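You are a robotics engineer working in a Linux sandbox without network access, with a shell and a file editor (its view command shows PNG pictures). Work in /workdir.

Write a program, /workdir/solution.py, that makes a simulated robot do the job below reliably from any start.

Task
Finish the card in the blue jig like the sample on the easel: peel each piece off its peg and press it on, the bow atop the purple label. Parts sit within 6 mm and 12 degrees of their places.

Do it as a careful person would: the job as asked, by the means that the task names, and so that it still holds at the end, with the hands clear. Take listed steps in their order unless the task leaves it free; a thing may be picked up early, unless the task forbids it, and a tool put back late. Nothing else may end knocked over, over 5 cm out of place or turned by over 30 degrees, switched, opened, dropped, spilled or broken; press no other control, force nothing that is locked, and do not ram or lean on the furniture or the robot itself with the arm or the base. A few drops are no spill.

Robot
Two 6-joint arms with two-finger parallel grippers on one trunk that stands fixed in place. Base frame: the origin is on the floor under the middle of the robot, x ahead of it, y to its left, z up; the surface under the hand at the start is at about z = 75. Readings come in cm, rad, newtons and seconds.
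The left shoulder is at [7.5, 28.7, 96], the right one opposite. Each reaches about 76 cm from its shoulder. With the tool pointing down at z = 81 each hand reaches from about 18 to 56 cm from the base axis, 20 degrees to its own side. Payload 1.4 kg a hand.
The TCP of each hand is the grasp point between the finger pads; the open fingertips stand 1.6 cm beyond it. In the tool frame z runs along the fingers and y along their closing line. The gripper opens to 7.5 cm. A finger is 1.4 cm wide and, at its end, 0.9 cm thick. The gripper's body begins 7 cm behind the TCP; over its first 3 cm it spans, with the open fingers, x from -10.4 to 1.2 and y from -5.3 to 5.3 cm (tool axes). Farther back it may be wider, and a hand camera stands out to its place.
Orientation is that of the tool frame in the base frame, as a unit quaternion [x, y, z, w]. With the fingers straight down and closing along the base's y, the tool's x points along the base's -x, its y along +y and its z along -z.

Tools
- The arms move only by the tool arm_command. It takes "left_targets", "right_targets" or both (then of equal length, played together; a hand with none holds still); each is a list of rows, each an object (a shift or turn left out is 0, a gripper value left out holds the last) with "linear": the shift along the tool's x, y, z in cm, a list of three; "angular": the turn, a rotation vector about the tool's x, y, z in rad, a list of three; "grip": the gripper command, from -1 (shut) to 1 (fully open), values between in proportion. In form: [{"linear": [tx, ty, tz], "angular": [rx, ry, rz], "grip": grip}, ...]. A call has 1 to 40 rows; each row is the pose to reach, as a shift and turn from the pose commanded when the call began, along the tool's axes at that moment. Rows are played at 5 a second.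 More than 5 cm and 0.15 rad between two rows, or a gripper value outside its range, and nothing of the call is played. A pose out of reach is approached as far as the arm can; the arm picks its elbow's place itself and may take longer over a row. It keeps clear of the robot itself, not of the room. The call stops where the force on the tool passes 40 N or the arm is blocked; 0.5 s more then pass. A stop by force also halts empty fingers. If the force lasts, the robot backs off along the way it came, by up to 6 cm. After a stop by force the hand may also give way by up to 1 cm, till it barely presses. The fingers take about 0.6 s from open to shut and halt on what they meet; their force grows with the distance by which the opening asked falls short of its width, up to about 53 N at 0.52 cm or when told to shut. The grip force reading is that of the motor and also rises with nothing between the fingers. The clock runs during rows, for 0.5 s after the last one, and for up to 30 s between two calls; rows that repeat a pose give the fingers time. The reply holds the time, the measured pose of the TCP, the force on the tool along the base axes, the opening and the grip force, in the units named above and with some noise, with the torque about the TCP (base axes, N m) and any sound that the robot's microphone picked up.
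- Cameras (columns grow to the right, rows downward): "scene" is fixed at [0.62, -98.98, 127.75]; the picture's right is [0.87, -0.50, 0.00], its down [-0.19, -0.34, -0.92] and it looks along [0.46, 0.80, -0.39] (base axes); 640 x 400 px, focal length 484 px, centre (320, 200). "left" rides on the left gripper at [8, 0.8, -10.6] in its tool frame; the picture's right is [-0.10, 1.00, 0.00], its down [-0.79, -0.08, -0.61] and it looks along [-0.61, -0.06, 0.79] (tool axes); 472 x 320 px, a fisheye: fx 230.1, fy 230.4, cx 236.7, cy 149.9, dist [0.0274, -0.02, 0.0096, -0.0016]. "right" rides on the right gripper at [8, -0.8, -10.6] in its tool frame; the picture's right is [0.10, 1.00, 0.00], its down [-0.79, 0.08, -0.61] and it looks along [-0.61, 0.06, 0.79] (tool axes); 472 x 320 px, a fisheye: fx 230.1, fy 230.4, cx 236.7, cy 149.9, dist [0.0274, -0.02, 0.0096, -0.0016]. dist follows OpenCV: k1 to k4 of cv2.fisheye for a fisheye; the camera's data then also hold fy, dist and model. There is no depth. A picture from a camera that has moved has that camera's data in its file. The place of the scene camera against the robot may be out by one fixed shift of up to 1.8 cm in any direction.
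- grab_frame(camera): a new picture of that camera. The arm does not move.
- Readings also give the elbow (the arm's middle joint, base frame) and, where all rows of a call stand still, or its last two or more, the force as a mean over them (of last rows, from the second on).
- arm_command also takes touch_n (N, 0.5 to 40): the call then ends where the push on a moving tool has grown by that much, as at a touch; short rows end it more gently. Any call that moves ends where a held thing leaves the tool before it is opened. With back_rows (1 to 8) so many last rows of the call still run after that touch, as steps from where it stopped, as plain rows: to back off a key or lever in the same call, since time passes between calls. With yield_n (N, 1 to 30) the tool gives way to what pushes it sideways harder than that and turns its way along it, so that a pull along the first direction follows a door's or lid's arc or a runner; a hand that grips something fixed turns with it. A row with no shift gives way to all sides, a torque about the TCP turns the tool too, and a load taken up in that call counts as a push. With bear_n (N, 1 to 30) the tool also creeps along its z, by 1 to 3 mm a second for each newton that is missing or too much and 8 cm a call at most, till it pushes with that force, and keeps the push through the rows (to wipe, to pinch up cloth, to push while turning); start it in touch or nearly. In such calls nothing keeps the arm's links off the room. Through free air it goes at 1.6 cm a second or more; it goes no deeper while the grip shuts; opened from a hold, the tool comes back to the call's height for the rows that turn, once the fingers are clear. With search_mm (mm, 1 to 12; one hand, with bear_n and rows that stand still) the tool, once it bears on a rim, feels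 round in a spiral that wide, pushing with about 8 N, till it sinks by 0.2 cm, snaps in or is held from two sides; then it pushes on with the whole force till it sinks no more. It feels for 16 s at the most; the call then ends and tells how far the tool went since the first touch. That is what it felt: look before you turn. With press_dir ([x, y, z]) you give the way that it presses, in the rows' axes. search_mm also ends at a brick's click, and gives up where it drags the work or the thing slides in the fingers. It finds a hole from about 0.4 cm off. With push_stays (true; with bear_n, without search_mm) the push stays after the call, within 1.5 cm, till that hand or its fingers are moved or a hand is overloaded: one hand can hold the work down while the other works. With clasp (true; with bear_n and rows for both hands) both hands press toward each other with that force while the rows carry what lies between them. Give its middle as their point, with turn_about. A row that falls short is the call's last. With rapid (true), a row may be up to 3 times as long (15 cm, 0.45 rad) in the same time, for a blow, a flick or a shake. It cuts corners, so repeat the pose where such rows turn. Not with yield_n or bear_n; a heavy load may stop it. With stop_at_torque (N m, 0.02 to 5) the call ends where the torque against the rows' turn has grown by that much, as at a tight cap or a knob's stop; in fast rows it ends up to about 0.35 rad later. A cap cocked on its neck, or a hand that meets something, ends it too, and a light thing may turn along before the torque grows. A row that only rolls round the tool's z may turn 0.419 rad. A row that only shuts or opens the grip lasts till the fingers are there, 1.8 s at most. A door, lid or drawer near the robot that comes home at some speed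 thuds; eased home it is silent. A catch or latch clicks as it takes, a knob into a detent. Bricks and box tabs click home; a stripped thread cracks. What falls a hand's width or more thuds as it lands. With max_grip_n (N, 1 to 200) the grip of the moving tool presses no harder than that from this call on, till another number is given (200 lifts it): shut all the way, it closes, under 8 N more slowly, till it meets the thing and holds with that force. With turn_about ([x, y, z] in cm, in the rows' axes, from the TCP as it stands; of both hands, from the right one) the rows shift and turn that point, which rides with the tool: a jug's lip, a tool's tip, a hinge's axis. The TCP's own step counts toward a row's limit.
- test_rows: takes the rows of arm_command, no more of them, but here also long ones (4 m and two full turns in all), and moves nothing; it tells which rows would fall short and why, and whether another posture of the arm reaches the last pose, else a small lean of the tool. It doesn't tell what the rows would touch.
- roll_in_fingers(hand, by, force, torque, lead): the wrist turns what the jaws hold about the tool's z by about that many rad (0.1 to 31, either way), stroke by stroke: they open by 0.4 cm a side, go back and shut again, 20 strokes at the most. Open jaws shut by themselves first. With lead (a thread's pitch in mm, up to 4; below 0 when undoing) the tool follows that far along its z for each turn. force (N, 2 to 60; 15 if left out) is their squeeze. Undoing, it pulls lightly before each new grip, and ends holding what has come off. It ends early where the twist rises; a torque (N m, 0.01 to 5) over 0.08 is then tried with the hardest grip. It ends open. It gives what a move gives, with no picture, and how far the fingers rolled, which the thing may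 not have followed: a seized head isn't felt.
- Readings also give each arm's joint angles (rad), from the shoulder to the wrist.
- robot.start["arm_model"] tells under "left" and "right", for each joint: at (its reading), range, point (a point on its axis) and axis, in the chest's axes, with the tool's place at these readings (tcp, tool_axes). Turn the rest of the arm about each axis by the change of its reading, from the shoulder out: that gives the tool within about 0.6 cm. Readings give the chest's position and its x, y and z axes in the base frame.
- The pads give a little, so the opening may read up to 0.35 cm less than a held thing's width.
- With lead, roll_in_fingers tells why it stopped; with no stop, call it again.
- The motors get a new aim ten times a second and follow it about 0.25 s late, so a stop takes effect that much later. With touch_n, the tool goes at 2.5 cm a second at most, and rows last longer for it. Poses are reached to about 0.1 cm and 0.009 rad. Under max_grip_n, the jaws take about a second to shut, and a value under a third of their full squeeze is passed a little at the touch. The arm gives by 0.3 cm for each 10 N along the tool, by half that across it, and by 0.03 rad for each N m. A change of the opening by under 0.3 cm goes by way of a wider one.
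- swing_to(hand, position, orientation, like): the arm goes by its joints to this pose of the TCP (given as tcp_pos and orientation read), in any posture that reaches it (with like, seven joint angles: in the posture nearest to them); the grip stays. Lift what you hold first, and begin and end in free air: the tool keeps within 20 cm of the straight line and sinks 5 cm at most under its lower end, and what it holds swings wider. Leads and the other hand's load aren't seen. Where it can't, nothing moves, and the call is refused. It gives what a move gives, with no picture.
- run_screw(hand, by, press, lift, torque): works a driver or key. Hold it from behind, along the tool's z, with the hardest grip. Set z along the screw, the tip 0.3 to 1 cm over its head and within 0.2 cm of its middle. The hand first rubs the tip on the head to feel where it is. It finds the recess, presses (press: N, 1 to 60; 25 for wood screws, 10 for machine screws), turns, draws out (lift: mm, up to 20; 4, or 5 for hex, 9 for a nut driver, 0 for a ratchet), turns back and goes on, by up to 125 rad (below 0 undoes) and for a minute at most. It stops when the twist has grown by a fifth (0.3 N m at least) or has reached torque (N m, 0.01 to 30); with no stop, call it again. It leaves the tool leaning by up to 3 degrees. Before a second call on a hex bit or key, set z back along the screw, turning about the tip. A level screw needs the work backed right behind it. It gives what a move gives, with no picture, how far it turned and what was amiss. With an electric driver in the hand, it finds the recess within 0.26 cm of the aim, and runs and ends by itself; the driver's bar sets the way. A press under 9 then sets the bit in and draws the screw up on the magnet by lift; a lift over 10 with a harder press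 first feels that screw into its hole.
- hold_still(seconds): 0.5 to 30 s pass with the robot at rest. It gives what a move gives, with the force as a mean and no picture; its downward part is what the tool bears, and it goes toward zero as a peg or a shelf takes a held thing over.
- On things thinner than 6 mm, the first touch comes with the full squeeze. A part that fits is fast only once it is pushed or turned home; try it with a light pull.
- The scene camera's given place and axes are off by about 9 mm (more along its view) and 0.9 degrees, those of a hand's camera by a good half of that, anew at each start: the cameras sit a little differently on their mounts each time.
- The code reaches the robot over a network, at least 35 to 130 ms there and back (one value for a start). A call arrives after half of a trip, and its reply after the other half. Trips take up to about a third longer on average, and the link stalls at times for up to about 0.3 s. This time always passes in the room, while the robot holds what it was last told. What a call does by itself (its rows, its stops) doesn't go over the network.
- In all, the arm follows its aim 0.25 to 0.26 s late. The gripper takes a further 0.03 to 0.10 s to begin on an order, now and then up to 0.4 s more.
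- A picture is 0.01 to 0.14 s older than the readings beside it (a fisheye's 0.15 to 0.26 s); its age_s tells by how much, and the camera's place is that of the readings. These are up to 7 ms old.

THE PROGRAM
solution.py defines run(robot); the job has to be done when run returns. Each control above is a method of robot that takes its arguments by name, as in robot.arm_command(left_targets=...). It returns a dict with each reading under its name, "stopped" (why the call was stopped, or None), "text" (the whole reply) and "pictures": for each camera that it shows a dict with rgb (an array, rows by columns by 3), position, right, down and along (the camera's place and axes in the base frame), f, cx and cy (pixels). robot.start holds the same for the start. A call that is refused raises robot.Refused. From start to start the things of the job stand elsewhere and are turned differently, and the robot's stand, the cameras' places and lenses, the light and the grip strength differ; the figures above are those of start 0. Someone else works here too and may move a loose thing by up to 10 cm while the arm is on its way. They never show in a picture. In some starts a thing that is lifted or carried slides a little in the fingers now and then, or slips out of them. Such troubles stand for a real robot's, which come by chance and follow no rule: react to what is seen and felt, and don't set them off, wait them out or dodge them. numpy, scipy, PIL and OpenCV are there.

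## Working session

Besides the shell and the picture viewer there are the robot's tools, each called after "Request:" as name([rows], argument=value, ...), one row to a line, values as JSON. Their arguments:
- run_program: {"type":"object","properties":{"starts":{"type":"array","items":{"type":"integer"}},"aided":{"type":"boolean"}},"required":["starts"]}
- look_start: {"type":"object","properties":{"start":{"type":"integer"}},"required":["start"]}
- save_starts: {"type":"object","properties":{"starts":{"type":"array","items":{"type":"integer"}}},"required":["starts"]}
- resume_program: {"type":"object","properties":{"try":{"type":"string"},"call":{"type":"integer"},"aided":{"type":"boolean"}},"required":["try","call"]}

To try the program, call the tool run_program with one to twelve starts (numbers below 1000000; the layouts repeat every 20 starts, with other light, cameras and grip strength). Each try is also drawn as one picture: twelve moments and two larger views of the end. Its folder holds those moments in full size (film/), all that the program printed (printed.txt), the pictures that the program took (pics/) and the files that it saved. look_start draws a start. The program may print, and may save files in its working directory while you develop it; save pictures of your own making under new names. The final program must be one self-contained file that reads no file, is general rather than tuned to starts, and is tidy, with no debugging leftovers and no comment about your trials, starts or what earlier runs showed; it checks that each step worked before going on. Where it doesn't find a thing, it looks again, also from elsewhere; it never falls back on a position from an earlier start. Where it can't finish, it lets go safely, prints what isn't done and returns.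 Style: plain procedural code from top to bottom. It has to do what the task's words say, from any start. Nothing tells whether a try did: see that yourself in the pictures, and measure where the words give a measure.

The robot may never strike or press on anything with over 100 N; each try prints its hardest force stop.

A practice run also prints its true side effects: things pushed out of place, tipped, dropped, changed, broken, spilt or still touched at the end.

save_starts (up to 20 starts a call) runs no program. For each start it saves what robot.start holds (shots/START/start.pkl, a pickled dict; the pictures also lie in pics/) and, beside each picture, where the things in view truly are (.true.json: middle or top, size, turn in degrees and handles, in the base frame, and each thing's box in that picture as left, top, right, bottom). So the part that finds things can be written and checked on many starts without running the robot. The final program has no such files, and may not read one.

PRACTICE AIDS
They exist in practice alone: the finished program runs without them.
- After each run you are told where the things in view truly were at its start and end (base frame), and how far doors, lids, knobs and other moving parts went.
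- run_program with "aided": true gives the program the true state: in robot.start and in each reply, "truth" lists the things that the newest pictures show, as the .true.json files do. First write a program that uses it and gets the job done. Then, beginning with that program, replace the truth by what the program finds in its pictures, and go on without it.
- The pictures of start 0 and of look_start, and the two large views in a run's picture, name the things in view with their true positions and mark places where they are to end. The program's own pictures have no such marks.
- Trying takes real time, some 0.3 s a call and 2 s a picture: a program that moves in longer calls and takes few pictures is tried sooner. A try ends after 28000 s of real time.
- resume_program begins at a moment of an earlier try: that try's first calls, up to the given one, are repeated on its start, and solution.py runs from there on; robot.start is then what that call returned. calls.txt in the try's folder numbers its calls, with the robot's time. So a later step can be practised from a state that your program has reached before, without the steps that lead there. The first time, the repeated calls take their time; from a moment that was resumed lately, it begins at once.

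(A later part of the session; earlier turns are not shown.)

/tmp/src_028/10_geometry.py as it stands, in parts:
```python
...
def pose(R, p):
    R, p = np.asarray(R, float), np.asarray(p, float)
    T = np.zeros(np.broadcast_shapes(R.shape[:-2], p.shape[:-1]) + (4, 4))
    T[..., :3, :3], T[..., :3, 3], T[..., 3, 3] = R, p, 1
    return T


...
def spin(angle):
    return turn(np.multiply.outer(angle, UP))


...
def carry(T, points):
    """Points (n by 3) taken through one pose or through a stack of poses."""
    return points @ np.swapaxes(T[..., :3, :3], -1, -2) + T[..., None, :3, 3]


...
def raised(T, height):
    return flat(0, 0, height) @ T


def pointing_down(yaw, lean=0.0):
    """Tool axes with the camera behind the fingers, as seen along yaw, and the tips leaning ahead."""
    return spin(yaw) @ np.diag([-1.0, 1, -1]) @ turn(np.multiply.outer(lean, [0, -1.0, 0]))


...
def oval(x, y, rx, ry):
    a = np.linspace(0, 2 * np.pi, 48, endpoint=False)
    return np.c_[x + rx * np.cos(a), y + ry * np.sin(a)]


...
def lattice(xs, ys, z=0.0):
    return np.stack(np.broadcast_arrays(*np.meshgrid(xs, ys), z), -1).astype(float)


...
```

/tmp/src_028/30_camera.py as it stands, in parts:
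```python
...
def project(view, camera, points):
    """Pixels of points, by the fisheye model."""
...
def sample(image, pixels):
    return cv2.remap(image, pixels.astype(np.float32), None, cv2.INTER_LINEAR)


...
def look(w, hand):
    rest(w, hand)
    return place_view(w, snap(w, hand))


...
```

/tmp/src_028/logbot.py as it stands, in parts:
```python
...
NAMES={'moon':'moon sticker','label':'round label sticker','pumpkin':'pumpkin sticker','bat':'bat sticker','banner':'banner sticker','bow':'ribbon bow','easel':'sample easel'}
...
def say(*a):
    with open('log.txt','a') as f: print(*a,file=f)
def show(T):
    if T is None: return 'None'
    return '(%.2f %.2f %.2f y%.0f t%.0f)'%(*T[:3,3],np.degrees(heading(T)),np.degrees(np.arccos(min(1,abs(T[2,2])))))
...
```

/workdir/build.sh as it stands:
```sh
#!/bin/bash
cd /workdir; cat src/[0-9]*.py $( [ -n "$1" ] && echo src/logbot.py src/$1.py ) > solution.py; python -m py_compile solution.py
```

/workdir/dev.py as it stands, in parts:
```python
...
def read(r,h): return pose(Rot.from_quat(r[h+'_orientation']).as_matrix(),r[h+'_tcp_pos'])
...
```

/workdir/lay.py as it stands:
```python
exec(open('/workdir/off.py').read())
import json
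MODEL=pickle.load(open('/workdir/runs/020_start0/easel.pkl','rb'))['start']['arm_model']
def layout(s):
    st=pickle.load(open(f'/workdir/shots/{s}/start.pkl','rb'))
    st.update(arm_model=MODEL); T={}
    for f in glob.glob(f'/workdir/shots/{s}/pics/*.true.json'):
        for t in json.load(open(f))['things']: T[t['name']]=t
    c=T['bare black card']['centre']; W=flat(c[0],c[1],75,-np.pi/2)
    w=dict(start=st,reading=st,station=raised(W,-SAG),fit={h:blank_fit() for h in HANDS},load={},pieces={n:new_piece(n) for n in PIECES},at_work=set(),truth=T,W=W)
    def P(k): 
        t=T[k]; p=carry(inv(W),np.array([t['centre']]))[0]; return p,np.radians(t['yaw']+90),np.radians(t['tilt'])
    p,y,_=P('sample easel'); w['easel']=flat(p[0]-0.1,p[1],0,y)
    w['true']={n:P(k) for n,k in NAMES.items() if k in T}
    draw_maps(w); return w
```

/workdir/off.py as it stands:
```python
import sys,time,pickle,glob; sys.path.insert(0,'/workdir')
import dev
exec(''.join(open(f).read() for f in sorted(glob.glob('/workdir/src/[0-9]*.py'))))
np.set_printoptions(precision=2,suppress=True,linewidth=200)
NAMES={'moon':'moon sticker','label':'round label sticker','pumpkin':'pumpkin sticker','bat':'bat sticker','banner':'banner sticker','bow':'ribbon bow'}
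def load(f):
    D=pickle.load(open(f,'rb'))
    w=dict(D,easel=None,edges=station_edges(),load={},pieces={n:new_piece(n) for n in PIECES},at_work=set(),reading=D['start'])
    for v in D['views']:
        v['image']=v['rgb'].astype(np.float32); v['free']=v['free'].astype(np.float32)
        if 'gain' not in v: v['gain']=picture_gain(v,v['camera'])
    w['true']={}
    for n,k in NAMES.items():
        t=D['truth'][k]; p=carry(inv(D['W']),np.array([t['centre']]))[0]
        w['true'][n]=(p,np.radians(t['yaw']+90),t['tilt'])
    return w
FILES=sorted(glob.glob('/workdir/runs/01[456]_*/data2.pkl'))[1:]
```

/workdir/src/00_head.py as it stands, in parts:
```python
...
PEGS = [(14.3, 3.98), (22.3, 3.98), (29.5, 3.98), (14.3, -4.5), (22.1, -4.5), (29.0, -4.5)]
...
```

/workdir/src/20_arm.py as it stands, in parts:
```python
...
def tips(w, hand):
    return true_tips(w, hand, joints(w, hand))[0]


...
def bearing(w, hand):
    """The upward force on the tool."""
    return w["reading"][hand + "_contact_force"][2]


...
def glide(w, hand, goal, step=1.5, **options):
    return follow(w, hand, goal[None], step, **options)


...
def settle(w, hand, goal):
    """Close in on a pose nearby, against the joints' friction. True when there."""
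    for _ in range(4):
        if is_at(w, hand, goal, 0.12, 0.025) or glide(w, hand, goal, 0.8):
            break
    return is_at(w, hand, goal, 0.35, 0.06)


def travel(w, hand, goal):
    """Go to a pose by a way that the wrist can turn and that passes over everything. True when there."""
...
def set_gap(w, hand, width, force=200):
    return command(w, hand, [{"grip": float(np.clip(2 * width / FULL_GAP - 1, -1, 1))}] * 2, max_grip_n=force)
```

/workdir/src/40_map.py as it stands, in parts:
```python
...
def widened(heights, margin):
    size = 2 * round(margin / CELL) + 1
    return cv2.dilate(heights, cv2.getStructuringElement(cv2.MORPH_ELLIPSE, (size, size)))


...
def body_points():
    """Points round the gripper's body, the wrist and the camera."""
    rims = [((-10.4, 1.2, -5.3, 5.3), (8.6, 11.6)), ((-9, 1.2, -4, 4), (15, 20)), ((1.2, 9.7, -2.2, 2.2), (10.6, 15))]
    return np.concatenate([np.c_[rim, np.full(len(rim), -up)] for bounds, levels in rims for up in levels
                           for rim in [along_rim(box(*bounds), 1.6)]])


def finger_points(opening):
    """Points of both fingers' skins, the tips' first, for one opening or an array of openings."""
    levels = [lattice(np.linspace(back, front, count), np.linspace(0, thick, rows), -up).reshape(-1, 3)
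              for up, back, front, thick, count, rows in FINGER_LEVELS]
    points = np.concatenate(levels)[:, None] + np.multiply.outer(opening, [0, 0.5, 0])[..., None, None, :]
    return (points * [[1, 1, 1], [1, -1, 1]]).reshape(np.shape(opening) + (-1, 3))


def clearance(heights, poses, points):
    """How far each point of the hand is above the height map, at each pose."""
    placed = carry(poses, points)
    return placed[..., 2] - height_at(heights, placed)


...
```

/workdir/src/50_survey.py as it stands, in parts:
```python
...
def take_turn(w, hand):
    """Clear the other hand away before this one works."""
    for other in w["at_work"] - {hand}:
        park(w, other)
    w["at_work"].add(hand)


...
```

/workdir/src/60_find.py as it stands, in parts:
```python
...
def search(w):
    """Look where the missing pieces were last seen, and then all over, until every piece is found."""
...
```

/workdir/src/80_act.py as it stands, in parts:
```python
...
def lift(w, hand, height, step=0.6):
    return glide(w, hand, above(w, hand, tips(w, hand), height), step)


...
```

```bash
cd /workdir && cat > /tmp/l.py <<'EOF'
exec(open('/workdir/lay.py').read())
for s in range(20):
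    w=layout(s); T=w['truth']
    print(s,'card',T['bare black card']['centre'][:2],*['%s(%.1f,%.1f|bx%.1f t%d)'%(n,p[0],p[1],T[NAMES[n]]['centre'][0],np.degrees(t)) for n,(p,y,t) in w['true'].items() if n!='easel' and (T[NAMES[n]]['centre'][0]<21 or p[1]>12 or p[0]>35 or p[1]<-9)])
EOF
python /tmp/l.py
```

```text
0 card [26.5, 16.0] bow(19.1,14.0|bx40.5 t0)
1 card [31.5, 16.0] label(16.7,-10.5|bx21.0 t0) pumpkin(35.8,2.1|bx33.6 t0) bat(24.0,-9.4|bx22.1 t9) banner(17.6,13.2|bx44.7 t0)
2 card [36.5, 26.0] banner(35.6,-8.5|bx28.0 t0)
3 card [31.5, 16.0]
4 card [31.5, 16.0] label(35.9,-8.2|bx23.3 t0) banner(14.9,-9.0|bx22.5 t14)
5 card [41.5, 6.0] pumpkin(29.3,13.2|bx54.7 t0) bat(27.6,-9.5|bx32.0 t12)
6 card [31.5, 6.0] moon(12.4,13.6|bx45.1 t0) bat(7.7,-9.9|bx21.6 t12)
7 card [31.5, 21.0] bow(15.3,-9.6|bx21.9 t0)
8 card [46.5, 21.0] banner(17.6,12.8|bx59.3 t0)
9 card [31.5, 11.0] pumpkin(35.3,12.0|bx43.5 t0)
10 card [31.5, 16.0] label(13.4,-9.8|bx21.7 t0) bat(35.7,7.1|bx38.6 t0)
11 card [46.5, 16.0] bat(24.7,12.1|bx58.6 t0) banner(26.2,-10.0|bx36.5 t0)
12 card [41.5, 16.0] pumpkin(35.8,-0.1|bx41.4 t0)
13 card [36.5, 11.0] pumpkin(27.5,13.1|bx49.6 t0) banner(33.7,-9.1|bx27.4 t0)
14 card [31.5, 11.0] moon(10.4,12.1|bx43.6 t0) pumpkin(26.5,-9.3|bx22.2 t11)
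15 card [46.5, 16.0] moon(30.1,12.2|bx58.7 t0) label(22.5,12.4|bx58.9 t0) pumpkin(35.9,1.3|bx47.8 t0) banner(33.3,-9.4|bx37.1 t11) bow(22.2,-9.6|bx36.9 t0)
16 card [46.5, 16.0] moon(23.5,13.8|bx60.3 t0) bat(35.8,-8.2|bx38.3 t0) bow(22.7,-10.9|bx35.6 t0)
17 card [26.5, 11.0] moon(23.0,12.3|bx38.8 t0) label(27.8,-9.1|bx17.4 t12) banner(35.4,9.5|bx36.0 t0) bow(16.8,-10.4|bx16.1 t0)
18 card [36.5, 16.0] banner(35.4,0.8|bx37.3 t0) bow(23.9,-10.5|bx26.0 t0)
19 card [26.5, 11.0] label(34.2,-9.3|bx17.2 t0) pumpkin(27.6,13.2|bx39.7 t0) bat(22.9,-9.5|bx17.0 t9)
```

```bash
cd /workdir && cat off.py dev.py | head -60; ls runs/029_start19/pics | head -5; cat > /tmp/v.py <<'EOF'
import pickle,sys,cv2,numpy as np
out=[]
for a in sys.argv[1:]:
    r,ns=a.split(':'); D=pickle.load(open(f'/workdir/runs/{r}/views.pkl','rb'))
    for n in ns.split(','):
        v=min(D['views'],key=lambda v:abs(v['n']-int(n))); im=v['rgb'][...,::-1].copy(); cv2.putText(im,str(v['n']),(5,20),0,0.6,(0,0,255),2); out.append(im)
while len(out)%3: out.append(0*out[0])
cv2.imwrite('/tmp/v.png',np.vstack([np.hstack(out[i:i+3]) for i in range(0,len(out),3)]))
EOF
python /tmp/v.py 029_start19:88,435,84 029_start17:301,314,317
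```

```text
import sys,time,pickle,glob; sys.path.insert(0,'/workdir')
import dev
exec(''.join(open(f).read() for f in sorted(glob.glob('/workdir/src/[0-9]*.py'))))
np.set_printoptions(precision=2,suppress=True,linewidth=200)
NAMES={'moon':'moon sticker','label':'round label sticker','pumpkin':'pumpkin sticker','bat':'bat sticker','banner':'banner sticker','bow':'ribbon bow'}
def load(f):
    D=pickle.load(open(f,'rb'))
    w=dict(D,easel=None,edges=station_edges(),load={},pieces={n:new_piece(n) for n in PIECES},at_work=set(),reading=D['start'])
    for v in D['views']:
        v['image']=v['rgb'].astype(np.float32); v['free']=v['free'].astype(np.float32)
        if 'gain' not in v: v['gain']=picture_gain(v,v['camera'])
    w['true']={}
    for n,k in NAMES.items():
        t=D['truth'][k]; p=carry(inv(D['W']),np.array([t['centre']]))[0]
        w['true'][n]=(p,np.radians(t['yaw']+90),t['tilt'])
    return w
FILES=sorted(glob.glob('/workdir/runs/01[456]_*/data2.pkl'))[1:]
import numpy as np, pickle, cv2
from scipy.spatial.transform import Rotation as Rot

def pose(R,p):
    T=np.eye(4); T[:3,:3]=R; T[:3,3]=p; return T
def inv(T): return pose(T[:3,:3].T,-T[:3,:3].T@T[:3,3])
def rv(v): return Rot.from_rotvec(v).as_matrix()
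def down(yaw=0,tilt=0,side=0):
    return rv([0,0,np.radians(yaw)])@np.diag([-1.,1,-1])@rv([0,-np.radians(tilt),0])@rv([np.radians(side),0,0])
def read(r,h): return pose(Rot.from_quat(r[h+'_orientation']).as_matrix(),r[h+'_tcp_pos'])
def fk(m,q):
    T=np.eye(4)
    for a,p,q0,qq in zip(m['axis'],m['point'],m['at'],q):
        R=rv(np.array(a)*(qq-q0)); T=T@pose(R,np.array(p)-R@np.array(p))
    T=T@pose(np.array(m['tool_axes']).T,m['tcp']); T[2,3]+=96; return T
class Bot:
    def __init__(s,robot):
        s.r=robot; s.last=robot.start; s.log=[]; s.n=0; s.truth={}
        s.upd(robot.start)
    def upd(s,r):
        for t in r.get('truth') or []: s.truth[t['name']]=t
        if 't' in r: s.last=r
    def T(s,h): return read(s.last,h)
    def cmd(s,**k):
        r=s.r.arm_command(**k); s.upd(r); s.n+=1
        if r['stopped']: print('  stopped:',r['stopped'])
        return r
    def move(s,h,T,grip=None,step=3.,hold=1,**k):
        A=s.T(h); D=inv(A)@T; v=Rot.from_matrix(D[:3,:3]).as_rotvec()
        n=int(max(1,np.ceil(np.linalg.norm(D[:3,3])/step),np.ceil(np.linalg.norm(v)/0.14)))
        n=min(n,40-hold)
        rows=[{'linear':(D[:3,3]*min(1,i/n)).tolist(),'angular':(v*min(1,i/n)).tolist()} for i in range(1,n+1+hold)]
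        if grip is not None: rows[0]['grip']=grip
        return s.cmd(**{h+'_targets':rows},**k)
    def grip(s,h,g,**k): return s.cmd(**{h+'_targets':[{'grip':g}]*2},**k)
    def snap(s,h,tag=''):
        r=s.r.grab_frame(camera=h); s.upd(r); s.n+=1
        p=dict(r['pictures'][h]); p.update(hand=h,tag=tag,call=s.n,truth=dict(s.truth))
        if h!='scene': p.update(T=s.T(h),q=s.last[h+'_joint angles'],gap=s.last[h+'_finger_gap'])
        s.log.append(p); return p
    def save(s): pickle.dump((s.r.start,s.log),open('log.pkl','wb'))
    def show(s,h,tag=''):
        r=s.last; print(tag,r['t'],h,r[h+'_tcp_pos'],'F',r[h+'_contact_force'],r.get(h+'_mean force',''),'gap',r[h+'_finger_gap'],r[h+'_gripper_force'],r['stopped'] or '')
000_left.json
000_left.png
000_right.json
000_right.png
000_scene.json
```

View /tmp/v.png

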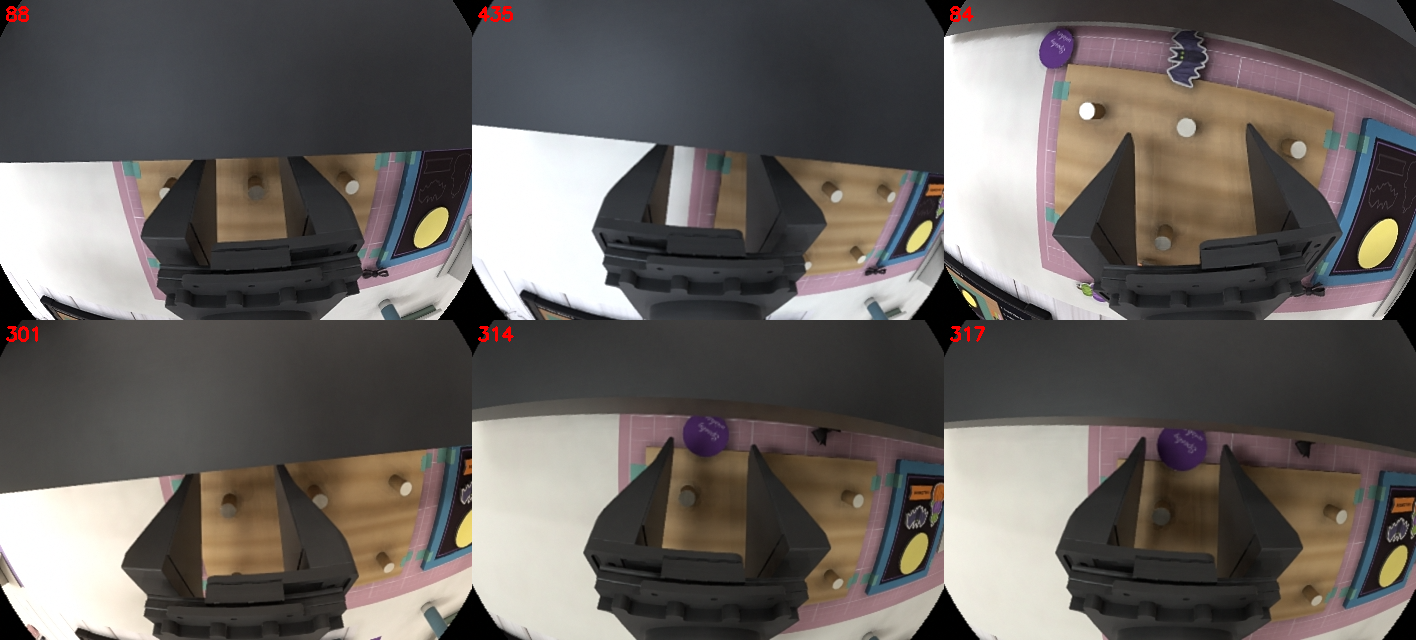

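```bash
cd /workdir && grep -B3 -E '^  touch' runs/029_start17/log.txt | tail -15 | cut -c1-130; cat > /tmp/l.py <<'EOF'
exec(open('/workdir/lay.py').read())
w=layout(17)
for T in [(27.84,-9.65,1.12,-92,-31)]:
    P=pose(pointing_down(np.radians(T[3]),np.radians(T[4])),T[:3])
    for nm,pts in (('body',body_points()),('fing',finger_points(4.9))):
        c=clearance(widened(w['fixed'],0.3),P,pts); i=np.argsort(c)[:3]; print(nm,c[i],pts[i],carry(P,pts)[i])
EOF
python /tmp/l.py
```

```text
--
    #319 r n2 [0.07 0.04 0.12] -> (27.75 -9.48 1.37 y-92 t30) F [-2 -1  0] gap 4.89 0.1  
  hover (27.77 -9.48 0.73 y-92 t30) (27.78 -9.17 0.67 y-31 t11) true(27.8 -9.1 0.6 y-32 t12)
    #320 r n5 [-0.39 -0.02  0.63] -> (27.84 -9.65 1.12 y-92 t31) F [ 4  0 14] gap 4.88 0.1  
  touch 0.39
--
    #339 r n3 [ 0.11 -0.16  0.9 ] -> (27.83 -9.47 1.51 y-92 t30) F [2 0 0] gap 4.91 0.1  
  hover (27.77 -9.50 0.73 y-92 t30) (27.78 -9.19 0.65 y-31 t11) true(27.8 -9.1 0.6 y-32 t12)
    #340 r n6 [-0.43  0.04  0.77] -> (27.75 -9.55 1.07 y-92 t30) F [ 2 -2 10] gap 4.88 0.0  
  touch 0.34
--
    #445 r n2 [0.01 0.07 0.14] -> (27.87 -9.43 1.46 y-92 t30) F [ 1  0 -1] gap 4.92 0.1  
  hover (27.77 -9.48 0.74 y-92 t30) (27.79 -9.17 0.67 y-31 t12) true(27.8 -9.1 0.6 y-32 t12)
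    #446 r n6 [-0.38  0.08  0.72] -> (27.75 -9.49 1.06 y-92 t30) F [ 4 -1 13] gap 4.92 0.0  
  touch 0.32
body [3.14 3.14 3.14] [[-10.4   -5.3   -8.6 ]
 [-10.4    2.27  -8.6 ]
 [-10.4    3.79  -8.6 ]] [[ 22.08 -22.8    3.14]
 [ 29.64 -23.07   3.14]
 [ 31.16 -23.12   3.14]]
fing [0.79 0.79 0.79] [[-0.65  2.45  0.  ]
 [-0.65 -2.45  0.  ]
 [-0.65  2.85  0.  ]] [[ 30.27 -10.29   0.79]
 [ 25.37 -10.12   0.79]
 [ 30.67 -10.31   0.79]]
```

```bash
cd /workdir && sed -i 's/(27.84,-9.65,1.12,-92,-31)/(27.84,-9.65,1.12,88,-31),(27.75,-9.5,1.06,88,-30)/' /tmp/l.py && python /tmp/l.py
```

```text
body [0.59 0.59 2.54] [[-10.4   -0.76  -8.6 ]
 [-10.4    5.3   -8.6 ]
 [-10.4    2.27  -8.6 ]] [[29.06  3.66  3.14]
 [23.01  3.87  3.14]
 [26.04  3.77  3.14]]
fing [0.36 0.36 0.47] [[-1.3   3.35 -0.6 ]
 [-1.3   2.45 -0.6 ]
 [-2.1   2.45 -1.2 ]] [[24.54 -8.11  0.96]
 [25.44 -8.14  0.96]
 [25.48 -7.15  1.07]]
body [0.76 0.76 2.71] [[-10.4   -0.76  -8.6 ]
 [-10.4    5.3   -8.6 ]
 [-10.4    2.27  -8.6 ]] [[28.97  3.77  3.31]
 [22.92  3.98  3.31]
 [25.94  3.88  3.31]]
fing [0.33 0.33 0.33] [[-1.3  -3.35 -0.6 ]
 [-1.3   3.35 -0.6 ]
 [-1.3   2.45 -0.6 ]] [[31.15 -8.19  0.93]
 [24.45 -7.96  0.93]
 [25.35 -7.99  0.93]]
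```

```bash
cd /workdir && cat > /tmp/l.py <<'EOF'
exec(open('/workdir/lay.py').read())
from collections import defaultdict
D=defaultdict(list)
for s in range(20):
    w=layout(s); T=w['truth']; c=T['bare black card']['centre']
    for k,t in T.items():
        if k in NAMES.values() or 'easel' in k: continue
        D[k].append((round(c[1]-t['centre'][1],1),round(t['centre'][0]-c[0],1),round(t['centre'][2]-75,1),t['yaw'],tuple(t['size'])))
for k,v in D.items(): print(k,len(v),set(v))
EOF
python /tmp/l.py; grep -n "look #" runs/029_start9/log.txt | sed -n '38,50p' | cut -c1-90; grep -n SEARCH runs/029_start9/log.txt
```

```text
241:   look #202 l agree 255/108 (2.55 -3.75 2.72 y-179 t30) rest [ 0.13 -0.09  0.4   0.18
244:   look #205 l agree 308/143 (-0.06 -3.92 5.83 y-180 t9) rest [ 0.36 -0.13  0.02 -0.05
247:   look #208 l agree 288/149 (-2.71 -3.23 3.82 y-120 t0) rest [ 0.03 -0.31 -0.17 -0.02
258:   look #218 l agree 284/128 (13.62 8.33 4.32 y-45 t0) rest [ 0.11 -0.02  0.08  0.01  
260:   look #221 l agree 304/140 (16.11 3.19 5.12 y-119 t9) rest [ 0.34  0.05  0.09  0.09 
262:   look #224 l agree 326/141 (16.26 -0.55 5.42 y150 t9) rest [ 0.45 -0.36  0.09  0.08 
267:   look #228 l agree 341/160 (15.13 0.96 4.81 y-120 t15) rest [ 0.04 -0.08  0.04  0.08
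270:   look #232 l agree 302/145 (14.75 1.10 3.05 y-120 t15) rest [ 0.06 -0.08  0.05  0.08
283:   look #243 l agree 305/151 (14.87 1.02 3.80 y-120 t15) rest [ 0.04 -0.14  0.11  0.12
289:   look #246 l agree 263/124 (0.09 3.26 3.01 y-140 t15) rest [ 0.16  0.12  0.17  0.19 
293:   look #249 l agree 257/119 (0.34 3.25 2.22 y-140 t15) rest [ 0.05  0.03  0.06  0.19 
304:   look #257 l agree 327/152 (3.32 5.59 4.78 y-135 t10) rest [-0.15 -0.17  0.25  0.19 
307:   look #260 l agree 253/118 (0.19 4.82 6.28 y-60 t19) rest [-0.1   0.12 -0.14 -0.2   
12:SEARCH ['bat', 'banner', 'pumpkin', 'moon', 'label', 'bow']
324:SEARCH ['label']Traceback (most recent call last):
  File "/tmp/l.py", line 8, in <module>
    D[k].append((round(c[1]-t['centre'][1],1),round(t['centre'][0]-c[0],1),round(t['centre'][2]-75,1),t['yaw'],tuple(t['size'])))
                                                                                                      ~^^^^^^^
KeyError: 'yaw'
```

```bash
cd /workdir && python /tmp/v.py 029_start9:290,296,299,20,23,218
```

```text
(no output)
```

View /tmp/v.png

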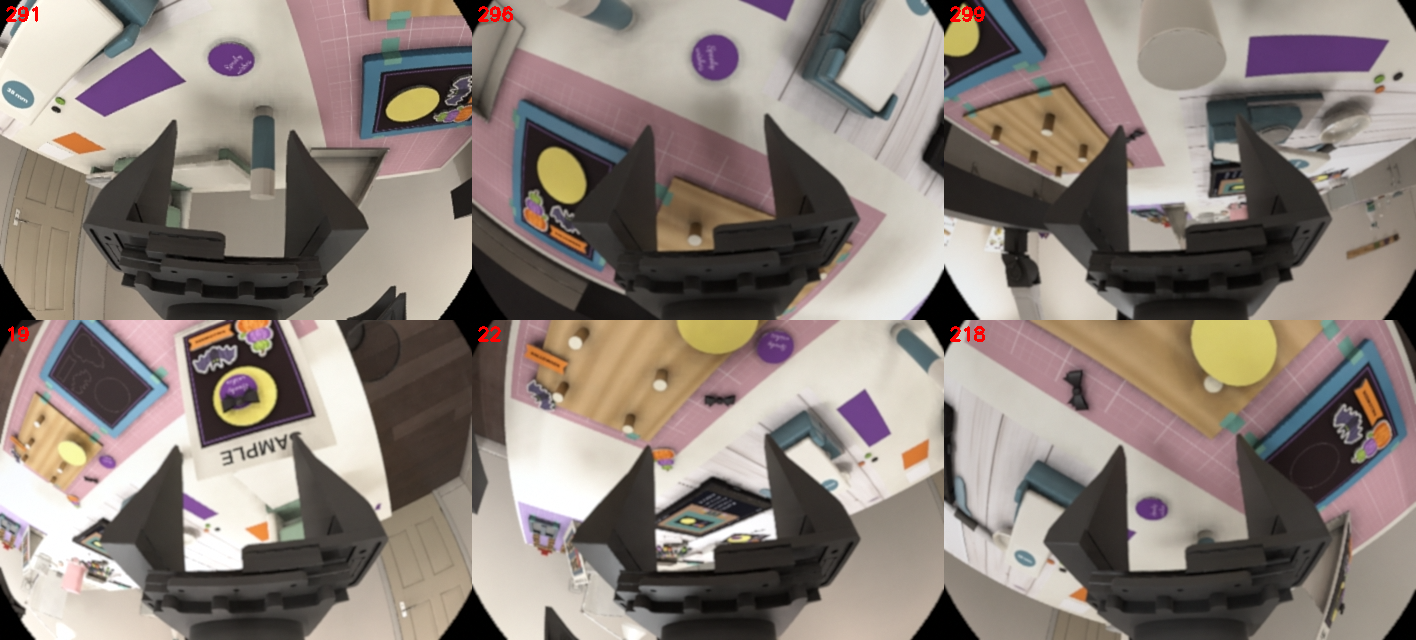

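```bash
cd /workdir && sed -i "s/t\['yaw'\],tuple(t\['size'\])/t.get('yaw',t.get('turn')),tuple(t.get('size',()))/" /tmp/l.py && python /tmp/l.py; cat > /tmp/m.py <<'EOF'
exec(open('/workdir/off.py').read())
D=pickle.load(open('/workdir/runs/029_start9/views.pkl','rb')); out=[]
for v in D['views']:
    if v['n']>230: break
    px=project(v,v['camera'],lattice(np.arange(9,21,0.1),np.arange(10,-4,-0.1),2.9))
    fr=sample(v['free'].astype(np.float32),px)
    if fr.mean()>0.75:
        im=sample(v['rgb'],px)[...,::-1].copy(); cv2.putText(im,str(v['n']),(2,14),0,0.5,(0,0,255),1); out.append(im)
while len(out)%10: out.append(0*out[0])
cv2.imwrite('/tmp/v.png',np.vstack([np.hstack(out[i:i+10]) for i in range(0,len(out),10)]))
EOF
python /tmp/m.py
```

```text
bare black card 20 {(0.0, 0.0, 0.7, -90.0, (10.8, 14.0, 0.2))}
glue stick cap 20 {(1.5, 18.5, 7.8, 90.0, (2.2, 2.2, 2.4))}
punch lever 16 {(19.5, 26.3, 5.4, None, ())}
circle punch 16 {(19.5, 26.5, 2.3, 90.0, (6.6, 13.0, 4.6))}
glue stick 20 {(1.5, 18.5, 4.0, 90.0, (2.2, 2.2, 8.1))}
tablet 11 {(48.4, 30.0, 0.8, 90.0, (27.3, 18.4, 1.6))}
purple card strip 13 {(10.5, 30.5, 0.0, 93.0, (4.8, 14.0, 0.0))}
burnisher 8 {(33.1, 36.5, 0.2, 90.0, (3.6, 8.9, 0.5)), (33.0, 36.5, 0.2, 90.0, (3.6, 8.9, 0.5))}
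button dish 5 {(22.0, 39.0, 1.2, 90.0, (8.0, 7.8, 2.4))}
bare acrylic block 1 {(68.1, 33.4, 0.9, 130.0, (5.2, 5.2, 1.8))}
craft button 1 {(13.5, 40.0, 0.1, 90.0, (1.5, 1.4, 0.3))}
```

View /tmp/v.png

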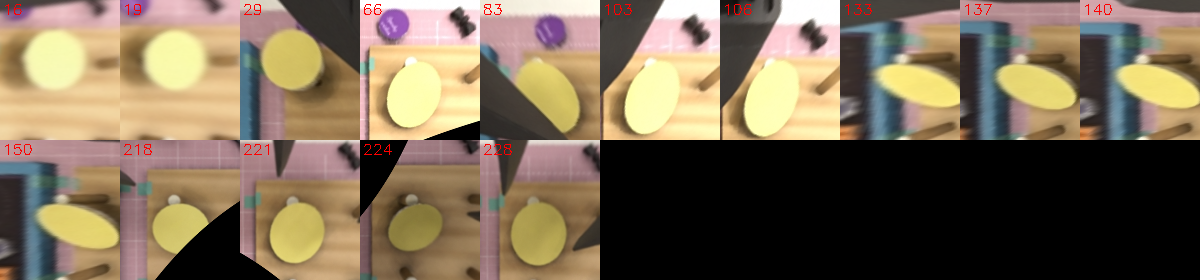

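```bash
cd /workdir && cat > src/probe.py <<'EOF'
def finish_card(w):
    search(w)
    far=lambda peg:min(np.linalg.norm(p['pose'][:2,3]-peg) for p in w['pieces'].values() if p['pose'] is not None)
    peg=np.array(max(PEGS[:5],key=far)); say('PEG',peg,far(peg)); hand='right'; take_turn(w,hand)
    yaw=np.radians(90); R0=spin(yaw)
    def probe(dx,dy,lean,g):
        goal=pose(pointing_down(yaw,np.radians(lean)),[*(peg+(R0@[dx,dy,0])[:2]),3.3])
        travel(w,hand,raised(goal,0.5)); look(w,hand); glide(w,hand,goal); settle(w,hand,goal)
        for z in np.arange(2.8,0.3,-0.25):
            goal[2,3]=z; glide(w,hand,goal,0.2)
            if bearing(w,hand)>4 or np.linalg.norm(tips(w,hand)[:2,3]-goal[:2,3])>0.45: break
        F=w['reading'][hand+'_contact_force']; look(w,hand); T=tips(w,hand); rim=carry(inv(T),np.c_[oval(*peg,0.6,0.6),np.full(48,2.55)])
        i=np.argmax(rim[:,0]) if dx<-0.3 else np.argmin(rim[:,0]) if dx>0.3 else np.argmin(np.abs(rim[:,1]))
        say('PROBE',dx,dy,lean,'tips',show(T),'rim',rim[i],F); lift(w,hand,3.6-T[2,3])
    set_gap(w,hand,0.05,10)
    for d in (0.9,1.3,1.6,1.9,2.2,2.6): probe(-d,0,0,0)
    for d in (1.6,2.2,2.8,3.4,4.2): probe(-d,0,-30,0)
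    for d in (1.0,1.25,1.5): probe(d,0,0,0)
    for d in (0.9,1.15,1.4): probe(0,d,0,0)
EOF
./build.sh probe
```

```text
(no output)
```

Request:
run_program(starts=[3,18], aided=true)

```text
start 3: the program ran to its end; ended at 301 s after 240 calls; force stops 0; side effects: none; picture: runs/030_start3/film.png
truly, at the start (base frame, cm): moon sticker middle [40.6, -5.9, 75.6], turned -56.0 degrees; round label sticker middle [24.4, 11.3, 76.0], turned 75.0 degrees; pumpkin sticker middle [24.1, -17.7, 75.6], turned -131.0 degrees; bat sticker middle [37.4, 8.5, 75.9], turned 73.0 degrees; banner sticker middle [30.9, -3.8, 75.8], turned 137.0 degrees; ribbon bow middle [28.6, 5.3, 76.0], turned -42.0 degrees; bare black card middle [31.5, 16.0, 75.7], turned -90.0 degrees; glue stick cap middle [50.0, 14.5, 82.8], turned 90.0 degrees; glue stick middle [50.0, 14.5, 79.0], turned 90.0 degrees; sample easel middle [30.8, 34.3, 82.5], turned -71.0 degrees; punch lever middle [57.8, -3.5, 80.4], turned to -0.0 degrees (shut 0.0, open 17.0); circle punch middle [58.0, -3.5, 77.3], turned 90.0 degrees; purple card strip middle [62.0, 5.5, 75.0], turned 93.0 degrees; tablet middle [61.5, -32.4, 75.8], turned 90.0 degrees
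truly, at the end (base frame, cm): moon sticker middle [40.6, -5.9, 75.6], turned -56.0 degrees; round label sticker middle [24.4, 11.3, 76.0], turned 75.0 degrees; pumpkin sticker middle [28.7, -24.5, 75.2], turned -137.0 degrees; bat sticker middle [37.4, 8.5, 75.9], turned 73.0 degrees; banner sticker middle [30.9, -3.8, 75.8], turned 137.0 degrees; ribbon bow middle [28.6, 5.3, 76.0], turned -42.0 degrees; sample easel middle [30.8, 34.3, 82.5], turned -71.0 degrees; bare black card middle [31.5, 16.0, 75.7], turned -90.0 degrees; glue stick cap middle [50.0, 14.5, 82.8], turned 90.0 degrees; glue stick middle [50.0, 14.5, 79.0], turned 90.0 degrees; tablet middle [61.5, -32.4, 75.8], turned 90.0 degrees; tablet power key middle [58.0, -18.7, 75.8], slid to -0.0 (shut 0.0, open 0.2); bare acrylic block middle [64.9, -52.1, 75.9], turned 130.0 degrees
truly, parts that move: punch lever turns from 0 (shut) to 17 (open) degrees: -0 at the start, -0 to -0 on the way, -0 at the end; press crank turns from 0 (shut) to 1440 (open) degrees: 0 at the start, 0 to 0 on the way, 0 at the end; steel roller turns from -10 (shut) to 1100 (open) degrees: 0 at the start, 0 to 0 on the way, 0 at the end; tablet power key slides from 0 (shut) to 2 (open) mm: -0 at the start, -0 to -0 on the way, -0 at the end
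Not done: bat, banner, pumpkin, moon, label, bow

start 18: the program ran to its end; ended at 365 s after 265 calls; force stops 5, the hardest at 73 N; side effects: none; picture: runs/030_start18/film.png
truly, at the start (base frame, cm): moon sticker middle [48.4, -14.2, 75.2], turned 10.0 degrees; round label sticker middle [28.2, -17.4, 75.6], turned -51.0 degrees; pumpkin sticker middle [30.6, 10.3, 76.0], turned 29.0 degrees; bat sticker middle [46.9, 4.8, 75.2], turned -85.0 degrees; banner sticker middle [37.3, -19.4, 75.2], turned 0.0 degrees; ribbon bow middle [26.0, -7.9, 75.4], turned 135.0 degrees; bare black card middle [36.5, 16.0, 75.7], turned -90.0 degrees; sample easel middle [38.8, 32.8, 82.5], turned -91.0 degrees; glue stick cap middle [55.0, 14.5, 82.8], turned 90.0 degrees; glue stick middle [55.0, 14.5, 79.0], turned 90.0 degrees; punch lever middle [62.8, -3.5, 80.4], turned to -0.0 degrees (shut 0.0, open 17.0); circle punch middle [63.0, -3.5, 77.3], turned 90.0 degrees; purple card strip middle [67.0, 5.5, 75.0], turned 93.0 degrees
truly, at the end (base frame, cm): moon sticker middle [48.4, -14.2, 75.2], turned 10.0 degrees; round label sticker middle [28.2, -17.4, 75.6], turned -51.0 degrees; pumpkin sticker middle [30.6, 10.3, 76.0], turned 29.0 degrees; bat sticker middle [46.9, 4.8, 75.2], turned -85.0 degrees; banner sticker middle [37.3, -19.4, 75.2], turned 0.0 degrees; ribbon bow middle [26.0, -7.9, 75.4], turned 135.0 degrees; sample easel middle [38.8, 32.8, 82.5], turned -91.0 degrees; bare black card middle [36.5, 16.0, 75.7], turned -90.0 degrees; glue stick cap middle [55.0, 14.5, 82.8], turned 90.0 degrees; glue stick middle [55.0, 14.5, 79.0], turned 90.0 degrees; tablet middle [66.5, -32.4, 75.8], turned 90.0 degrees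; tablet power key middle [63.0, -18.6, 75.8], slid to -0.0 (shut 0.0, open 0.2)
truly, parts that move: punch lever turns from 0 (shut) to 17 (open) degrees: -0 at the start, -0 to -0 on the way, -0 at the end; press crank turns from 0 (shut) to 1440 (open) degrees: 0 at the start, 0 to 0 on the way, 0 at the end; tablet power key slides from 0 (shut) to 2 (open) mm: -0 at the start, -0 to -0 on the way, -0 at the end
Not done: bat, banner, pumpkin, moon, label, bow
```

```bash
cd /workdir && grep -hE '^(PEG|PROBE|CRASH)' runs/030_start*/log.txt
```

```text
PEG [22.3   3.98] 11.144646338424677
PROBE -0.9 0 0 tips (22.36 3.11 2.64 y-90 t0) rim [-0.27  0.06  0.09] [-5.4, -3.2, 7.5]
PROBE -1.3 0 0 tips (22.19 2.61 1.44 y-90 t0) rim [-0.77 -0.11 -1.11] [1.1, 0.9, 9.1]
PROBE -1.6 0 0 tips (22.31 2.35 1.46 y-90 t0) rim [-1.02  0.01 -1.1 ] [3.7, 2.2, 4.3]
PROBE -1.9 0 0 tips (22.23 2.11 1.43 y-90 t0) rim [-1.27 -0.07 -1.11] [-2.6, -0.5, 6.2]
PROBE -2.2 0 0 tips (22.31 1.79 1.43 y-90 t0) rim [-1.59  0.01 -1.12] [-0.2, 0.1, 8.6]
PROBE -2.6 0 0 tips (22.22 1.26 1.43 y-90 t0) rim [-2.12 -0.09 -1.12] [5.5, 3.3, 8.3]
PROBE -1.6 0 -30 tips (19.82 6.29 0.96 y-87 t19) rim [ 3.36 -2.19 -1.03] [9.9, 4.6, 3.5]
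PROBE -2.2 0 -30 tips (18.67 7.54 0.94 y-87 t17) rim [ 4.6  -3.22 -1.22] [5.7, 3.4, 0.9]
PROBE -2.8 0 -30 tips (19.94 5.57 0.93 y-88 t19) rim [ 2.67 -2.14 -1.13] [6.5, 2.9, 0.1]
PROBE -3.4 0 -30 tips (20.71 2.96 2.03 y-89 t24) rim [-0.16 -1.53 -0.78] [8.2, 4.1, 9.4]
PROBE -4.2 0 -30 tips (21.66 0.54 3.05 y-89 t27) rim [-2.75 -0.63 -0.88] [-10.6, -5.5, 3.6]
PROBE 1.0 0 0 tips (22.21 5.06 2.65 y-90 t1) rim [ 0.48 -0.09  0.09] [6.8, 4.6, 6.9]
PROBE 1.25 0 0 tips (22.35 5.29 2.64 y-90 t0) rim [0.71 0.05 0.09] [-3.1, -1.0, 5.1]
PROBE 1.5 0 0 tips (22.41 5.56 0.64 y-90 t0) rim [ 0.98  0.1  -1.91] [-6.3, -4.5, 2.7]
PROBE 0 0.9 0 tips (21.34 3.99 2.65 y-90 t0) rim [ 0.01 -0.36  0.1 ] [-0.8, 0.0, 6.2]
PROBE 0 1.15 0 tips (21.15 3.96 2.64 y-90 t0) rim [-0.02 -0.55  0.1 ] [0.2, 0.7, 9.7]
PROBE 0 1.4 0 tips (20.71 3.96 1.45 y-90 t0) rim [-0.02 -0.98 -1.1 ] [3.9, 3.5, 4.5]
PEG [29.5   3.98] 9.12843859900502
PROBE -0.9 0 0 tips (29.38 3.09 2.63 y-90 t0) rim [-0.29 -0.12  0.08] [1.7, 1.1, 4.2]
PROBE -1.3 0 0 tips (29.49 2.66 1.43 y-90 t0) rim [-0.72 -0.01 -1.12] [-2.2, -1.9, 9.5]
PROBE -1.6 0 0 tips (29.52 2.26 1.44 y-90 t0) rim [-1.11  0.01 -1.12] [-2.9, -2.8, 4.8]
PROBE -1.9 0 0 tips (29.51 2.02 1.43 y-90 t0) rim [-1.36  0.01 -1.12] [-2.9, -3.3, 11.5]
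PROBE -2.2 0 0 tips (29.52 1.68 1.43 y-90 t0) rim [-1.7   0.02 -1.13] [0.7, 1.9, 11.0]
PROBE -2.6 0 0 tips (29.47 1.35 1.44 y-90 t0) rim [-2.02 -0.04 -1.12] [1.8, 0.6, 4.2]
PROBE -1.6 0 -30 tips (29.50 2.45 2.47 y-90 t30) rim [-0.76  0.01 -0.54] [5.8, 1.1, 6.6]
PROBE -2.2 0 -30 tips (29.47 1.82 2.81 y-90 t30) rim [-1.48 -0.02 -0.55] [8.5, 1.3, 5.0]
PROBE -2.8 0 -30 tips (29.40 1.30 3.12 y-90 t30) rim [-2.09 -0.1  -0.55] [4.5, 1.3, 4.2]
PROBE -3.4 0 -30 tips (29.43 0.55 3.16 y-90 t30) rim [-2.75 -0.06 -0.9 ] [4.9, 1.8, 9.6]
PROBE -4.2 0 -30 tips (29.56 -0.51 2.17 y-90 t31) rim [-3.14  0.05 -2.33] [-2.4, 0.0, 9.1]
PROBE 1.0 0 0 tips (29.50 5.00 2.64 y-90 t0) rim [0.42 0.01 0.09] [-0.7, -0.3, 7.6]
PROBE 1.25 0 0 tips (29.52 5.36 1.44 y-90 t0) rim [ 0.77  0.02 -1.11] [3.4, 1.9, 6.7]
PROBE 1.5 0 0 tips (29.38 5.62 0.65 y-90 t0) rim [ 1.03 -0.11 -1.91] [-0.2, -0.5, 0.8]
PROBE 0 0.9 0 tips (28.65 3.99 2.64 y-90 t0) rim [ 0.01 -0.25  0.09] [-3.5, -2.5, 8.4]
PROBE 0 1.15 0 tips (28.28 4.03 2.64 y-90 t0) rim [ 0.05 -0.62  0.09] [4.2, 2.8, 14.8]
PROBE 0 1.4 0 tips (28.09 3.86 2.64 y-90 t0) rim [-0.11 -0.81  0.09] [-1.7, -1.0, 9.4]
```

```bash
cd /workdir && python - <<'EOF'
s=open('src/probe.py').read()
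i=s.index("    for d in (0.9,1.3")
s=s[:i]+'''    for d in (1.65,1.85,2.05,2.3): probe(-1.5,d,0,0)
    for d in (1.65,1.85,2.05,2.3): probe(-1.5,-d,0,0)
    for d in (1.65,1.9): probe(0,-d,0,0)
    for d in (3.4,3.7,4.0): probe(-d,0,0,0)
    for d in (4.8,5.5,6.2,7.0): probe(-d,0,-28,0)
'''
s=s.replace("i=np.argmax(rim[:,0]) if dx<-0.3 else np.argmin(rim[:,0]) if dx>0.3 else np.argmin(np.abs(rim[:,1]))","i=np.argmin(np.abs(rim[:,1])) if dy else np.argmax(rim[:,0])")
s=s.replace("        travel(w,hand,raised(goal,0.5));","        if not travel(w,hand,raised(goal,0.5)): return\n        pass;")
open('src/probe.py','w').write(s)
EOF
./build.sh probe
```

```text
(no output)
```

Request:
run_program(starts=[3], aided=true)

```text
start 3: the program ran to its end; ended at 390 s after 307 calls; force stops 0; side effects: none; picture: runs/031_start3/film.png
truly, at the start (base frame, cm): moon sticker middle [40.6, -5.9, 75.6], turned -56.0 degrees; round label sticker middle [24.4, 11.3, 76.0], turned 75.0 degrees; pumpkin sticker middle [24.1, -17.7, 75.6], turned -131.0 degrees; bat sticker middle [37.4, 8.5, 75.9], turned 73.0 degrees; banner sticker middle [30.9, -3.8, 75.8], turned 137.0 degrees; ribbon bow middle [28.6, 5.3, 76.0], turned -42.0 degrees; bare black card middle [31.5, 16.0, 75.7], turned -90.0 degrees; glue stick cap middle [50.0, 14.5, 82.8], turned 90.0 degrees; glue stick middle [50.0, 14.5, 79.0], turned 90.0 degrees; sample easel middle [30.8, 34.3, 82.5], turned -71.0 degrees; punch lever middle [57.8, -3.5, 80.4], turned to -0.0 degrees (shut 0.0, open 17.0); circle punch middle [58.0, -3.5, 77.3], turned 90.0 degrees; purple card strip middle [62.0, 5.5, 75.0], turned 93.0 degrees; tablet middle [61.5, -32.4, 75.8], turned 90.0 degrees
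truly, at the end (base frame, cm): moon sticker middle [40.6, -5.9, 75.6], turned -56.0 degrees; round label sticker middle [24.4, 11.3, 76.0], turned 75.0 degrees; pumpkin sticker middle [24.1, -17.7, 75.6], turned -131.0 degrees; bat sticker middle [37.4, 8.5, 75.9], turned 73.0 degrees; banner sticker middle [30.9, -3.8, 75.8], turned 137.0 degrees; ribbon bow middle [28.6, 5.3, 76.0], turned -42.0 degrees; sample easel middle [30.8, 34.3, 82.5], turned -71.0 degrees; bare black card middle [31.5, 16.0, 75.7], turned -90.0 degrees; glue stick cap middle [50.0, 14.5, 82.8], turned 90.0 degrees; glue stick middle [50.0, 14.5, 79.0], turned 90.0 degrees; tablet middle [61.5, -32.4, 75.8], turned 90.0 degrees; tablet power key middle [58.0, -18.7, 75.8], slid to -0.0 (shut 0.0, open 0.2); bare acrylic block middle [64.9, -52.1, 75.9], turned 130.0 degrees
truly, parts that move: punch lever turns from 0 (shut) to 17 (open) degrees: -0 at the start, -0 to -0 on the way, -0 at the end; press crank turns from 0 (shut) to 1440 (open) degrees: 0 at the start, 0 to 0 on the way, 0 at the end; steel roller turns from -10 (shut) to 1100 (open) degrees: 0 at the start, 0 to 0 on the way, 0 at the end; tablet power key slides from 0 (shut) to 2 (open) mm: -0 at the start, -0 to -0 on the way, -0 at the end
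Not done: bat, banner, pumpkin, moon, label, bow
```

```bash
cd /workdir && grep -hE '^(PEG|PROBE|CRASH)' runs/031_start*/log.txt
```

```text
PEG [29.5   3.98] 9.126981897163983
PROBE -1.5 1.65 0 tips (27.91 2.48 0.64 y-90 t0) rim [-1.51 -0.99 -1.91] [2.7, 2.4, 2.5]
PROBE -1.5 1.85 0 tips (27.62 2.43 0.64 y-90 t0) rim [-1.56 -1.28 -1.91] [-1.3, 0.7, 3.2]
PROBE -1.5 2.05 0 tips (27.40 2.34 0.64 y-90 t0) rim [-1.63 -1.51 -1.91] [-0.2, 0.5, 2.2]
PROBE -1.5 2.3 0 tips (27.18 2.49 0.64 y-90 t0) rim [-1.49 -1.72 -1.9 ] [1.8, 1.1, 2.5]
PROBE -1.5 -1.65 0 tips (31.18 2.44 0.63 y-90 t0) rim [-1.53  1.08 -1.93] [-4.2, -2.7, 5.7]
PROBE -1.5 -1.85 0 tips (31.43 2.48 0.65 y-90 t0) rim [-1.49  1.33 -1.9 ] [-0.7, 0.2, 1.9]
PROBE -1.5 -2.05 0 tips (31.67 2.43 0.63 y-90 t0) rim [-1.54  1.58 -1.92] [-6.1, -2.0, 3.9]
PROBE -1.5 -2.3 0 tips (31.78 2.49 0.63 y-90 t0) rim [-1.5   1.69 -1.91] [2.8, 1.5, 2.1]
PROBE 0 -1.65 0 tips (31.15 3.94 0.63 y-90 t0) rim [-0.04  1.05 -1.92] [-4.3, -0.9, 3.1]
PROBE 0 -1.9 0 tips (31.48 3.98 0.63 y-90 t0) rim [-0.    1.38 -1.91] [-2.2, -1.2, 2.2]
PROBE -3.4 0 0 tips (29.61 0.57 1.42 y-90 t0) rim [-2.81  0.12 -1.13] [-4.1, -3.5, 10.5]
PROBE -3.7 0 0 tips (29.44 0.26 0.63 y-90 t0) rim [-3.12 -0.07 -1.93] [-2.2, -1.0, 2.3]
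PROBE -4.0 0 0 tips (29.50 0.04 0.67 y-90 t0) rim [-3.35  0.02 -1.87] [0.3, -0.6, 0.0]
PROBE -4.8 0 -28 tips (29.54 -0.78 2.05 y-90 t28) rim [-3.44  0.03 -2.39] [-0.3, -0.3, 6.2]
PROBE -5.5 0 -28 tips (29.39 -1.50 2.33 y-90 t28) rim [-4.2  -0.12 -2.49] [0.6, -0.3, 9.8]
PROBE -6.2 0 -28 tips (29.50 -2.38 2.37 y-90 t28) rim [-4.98 -0.01 -2.9 ] [-1.5, -1.6, 4.3]
PROBE -7.0 0 -28 tips (29.47 -3.13 1.07 y-90 t28) rim [-5.02 -0.05 -4.4 ] [2.4, 0.3, 8.9]
```

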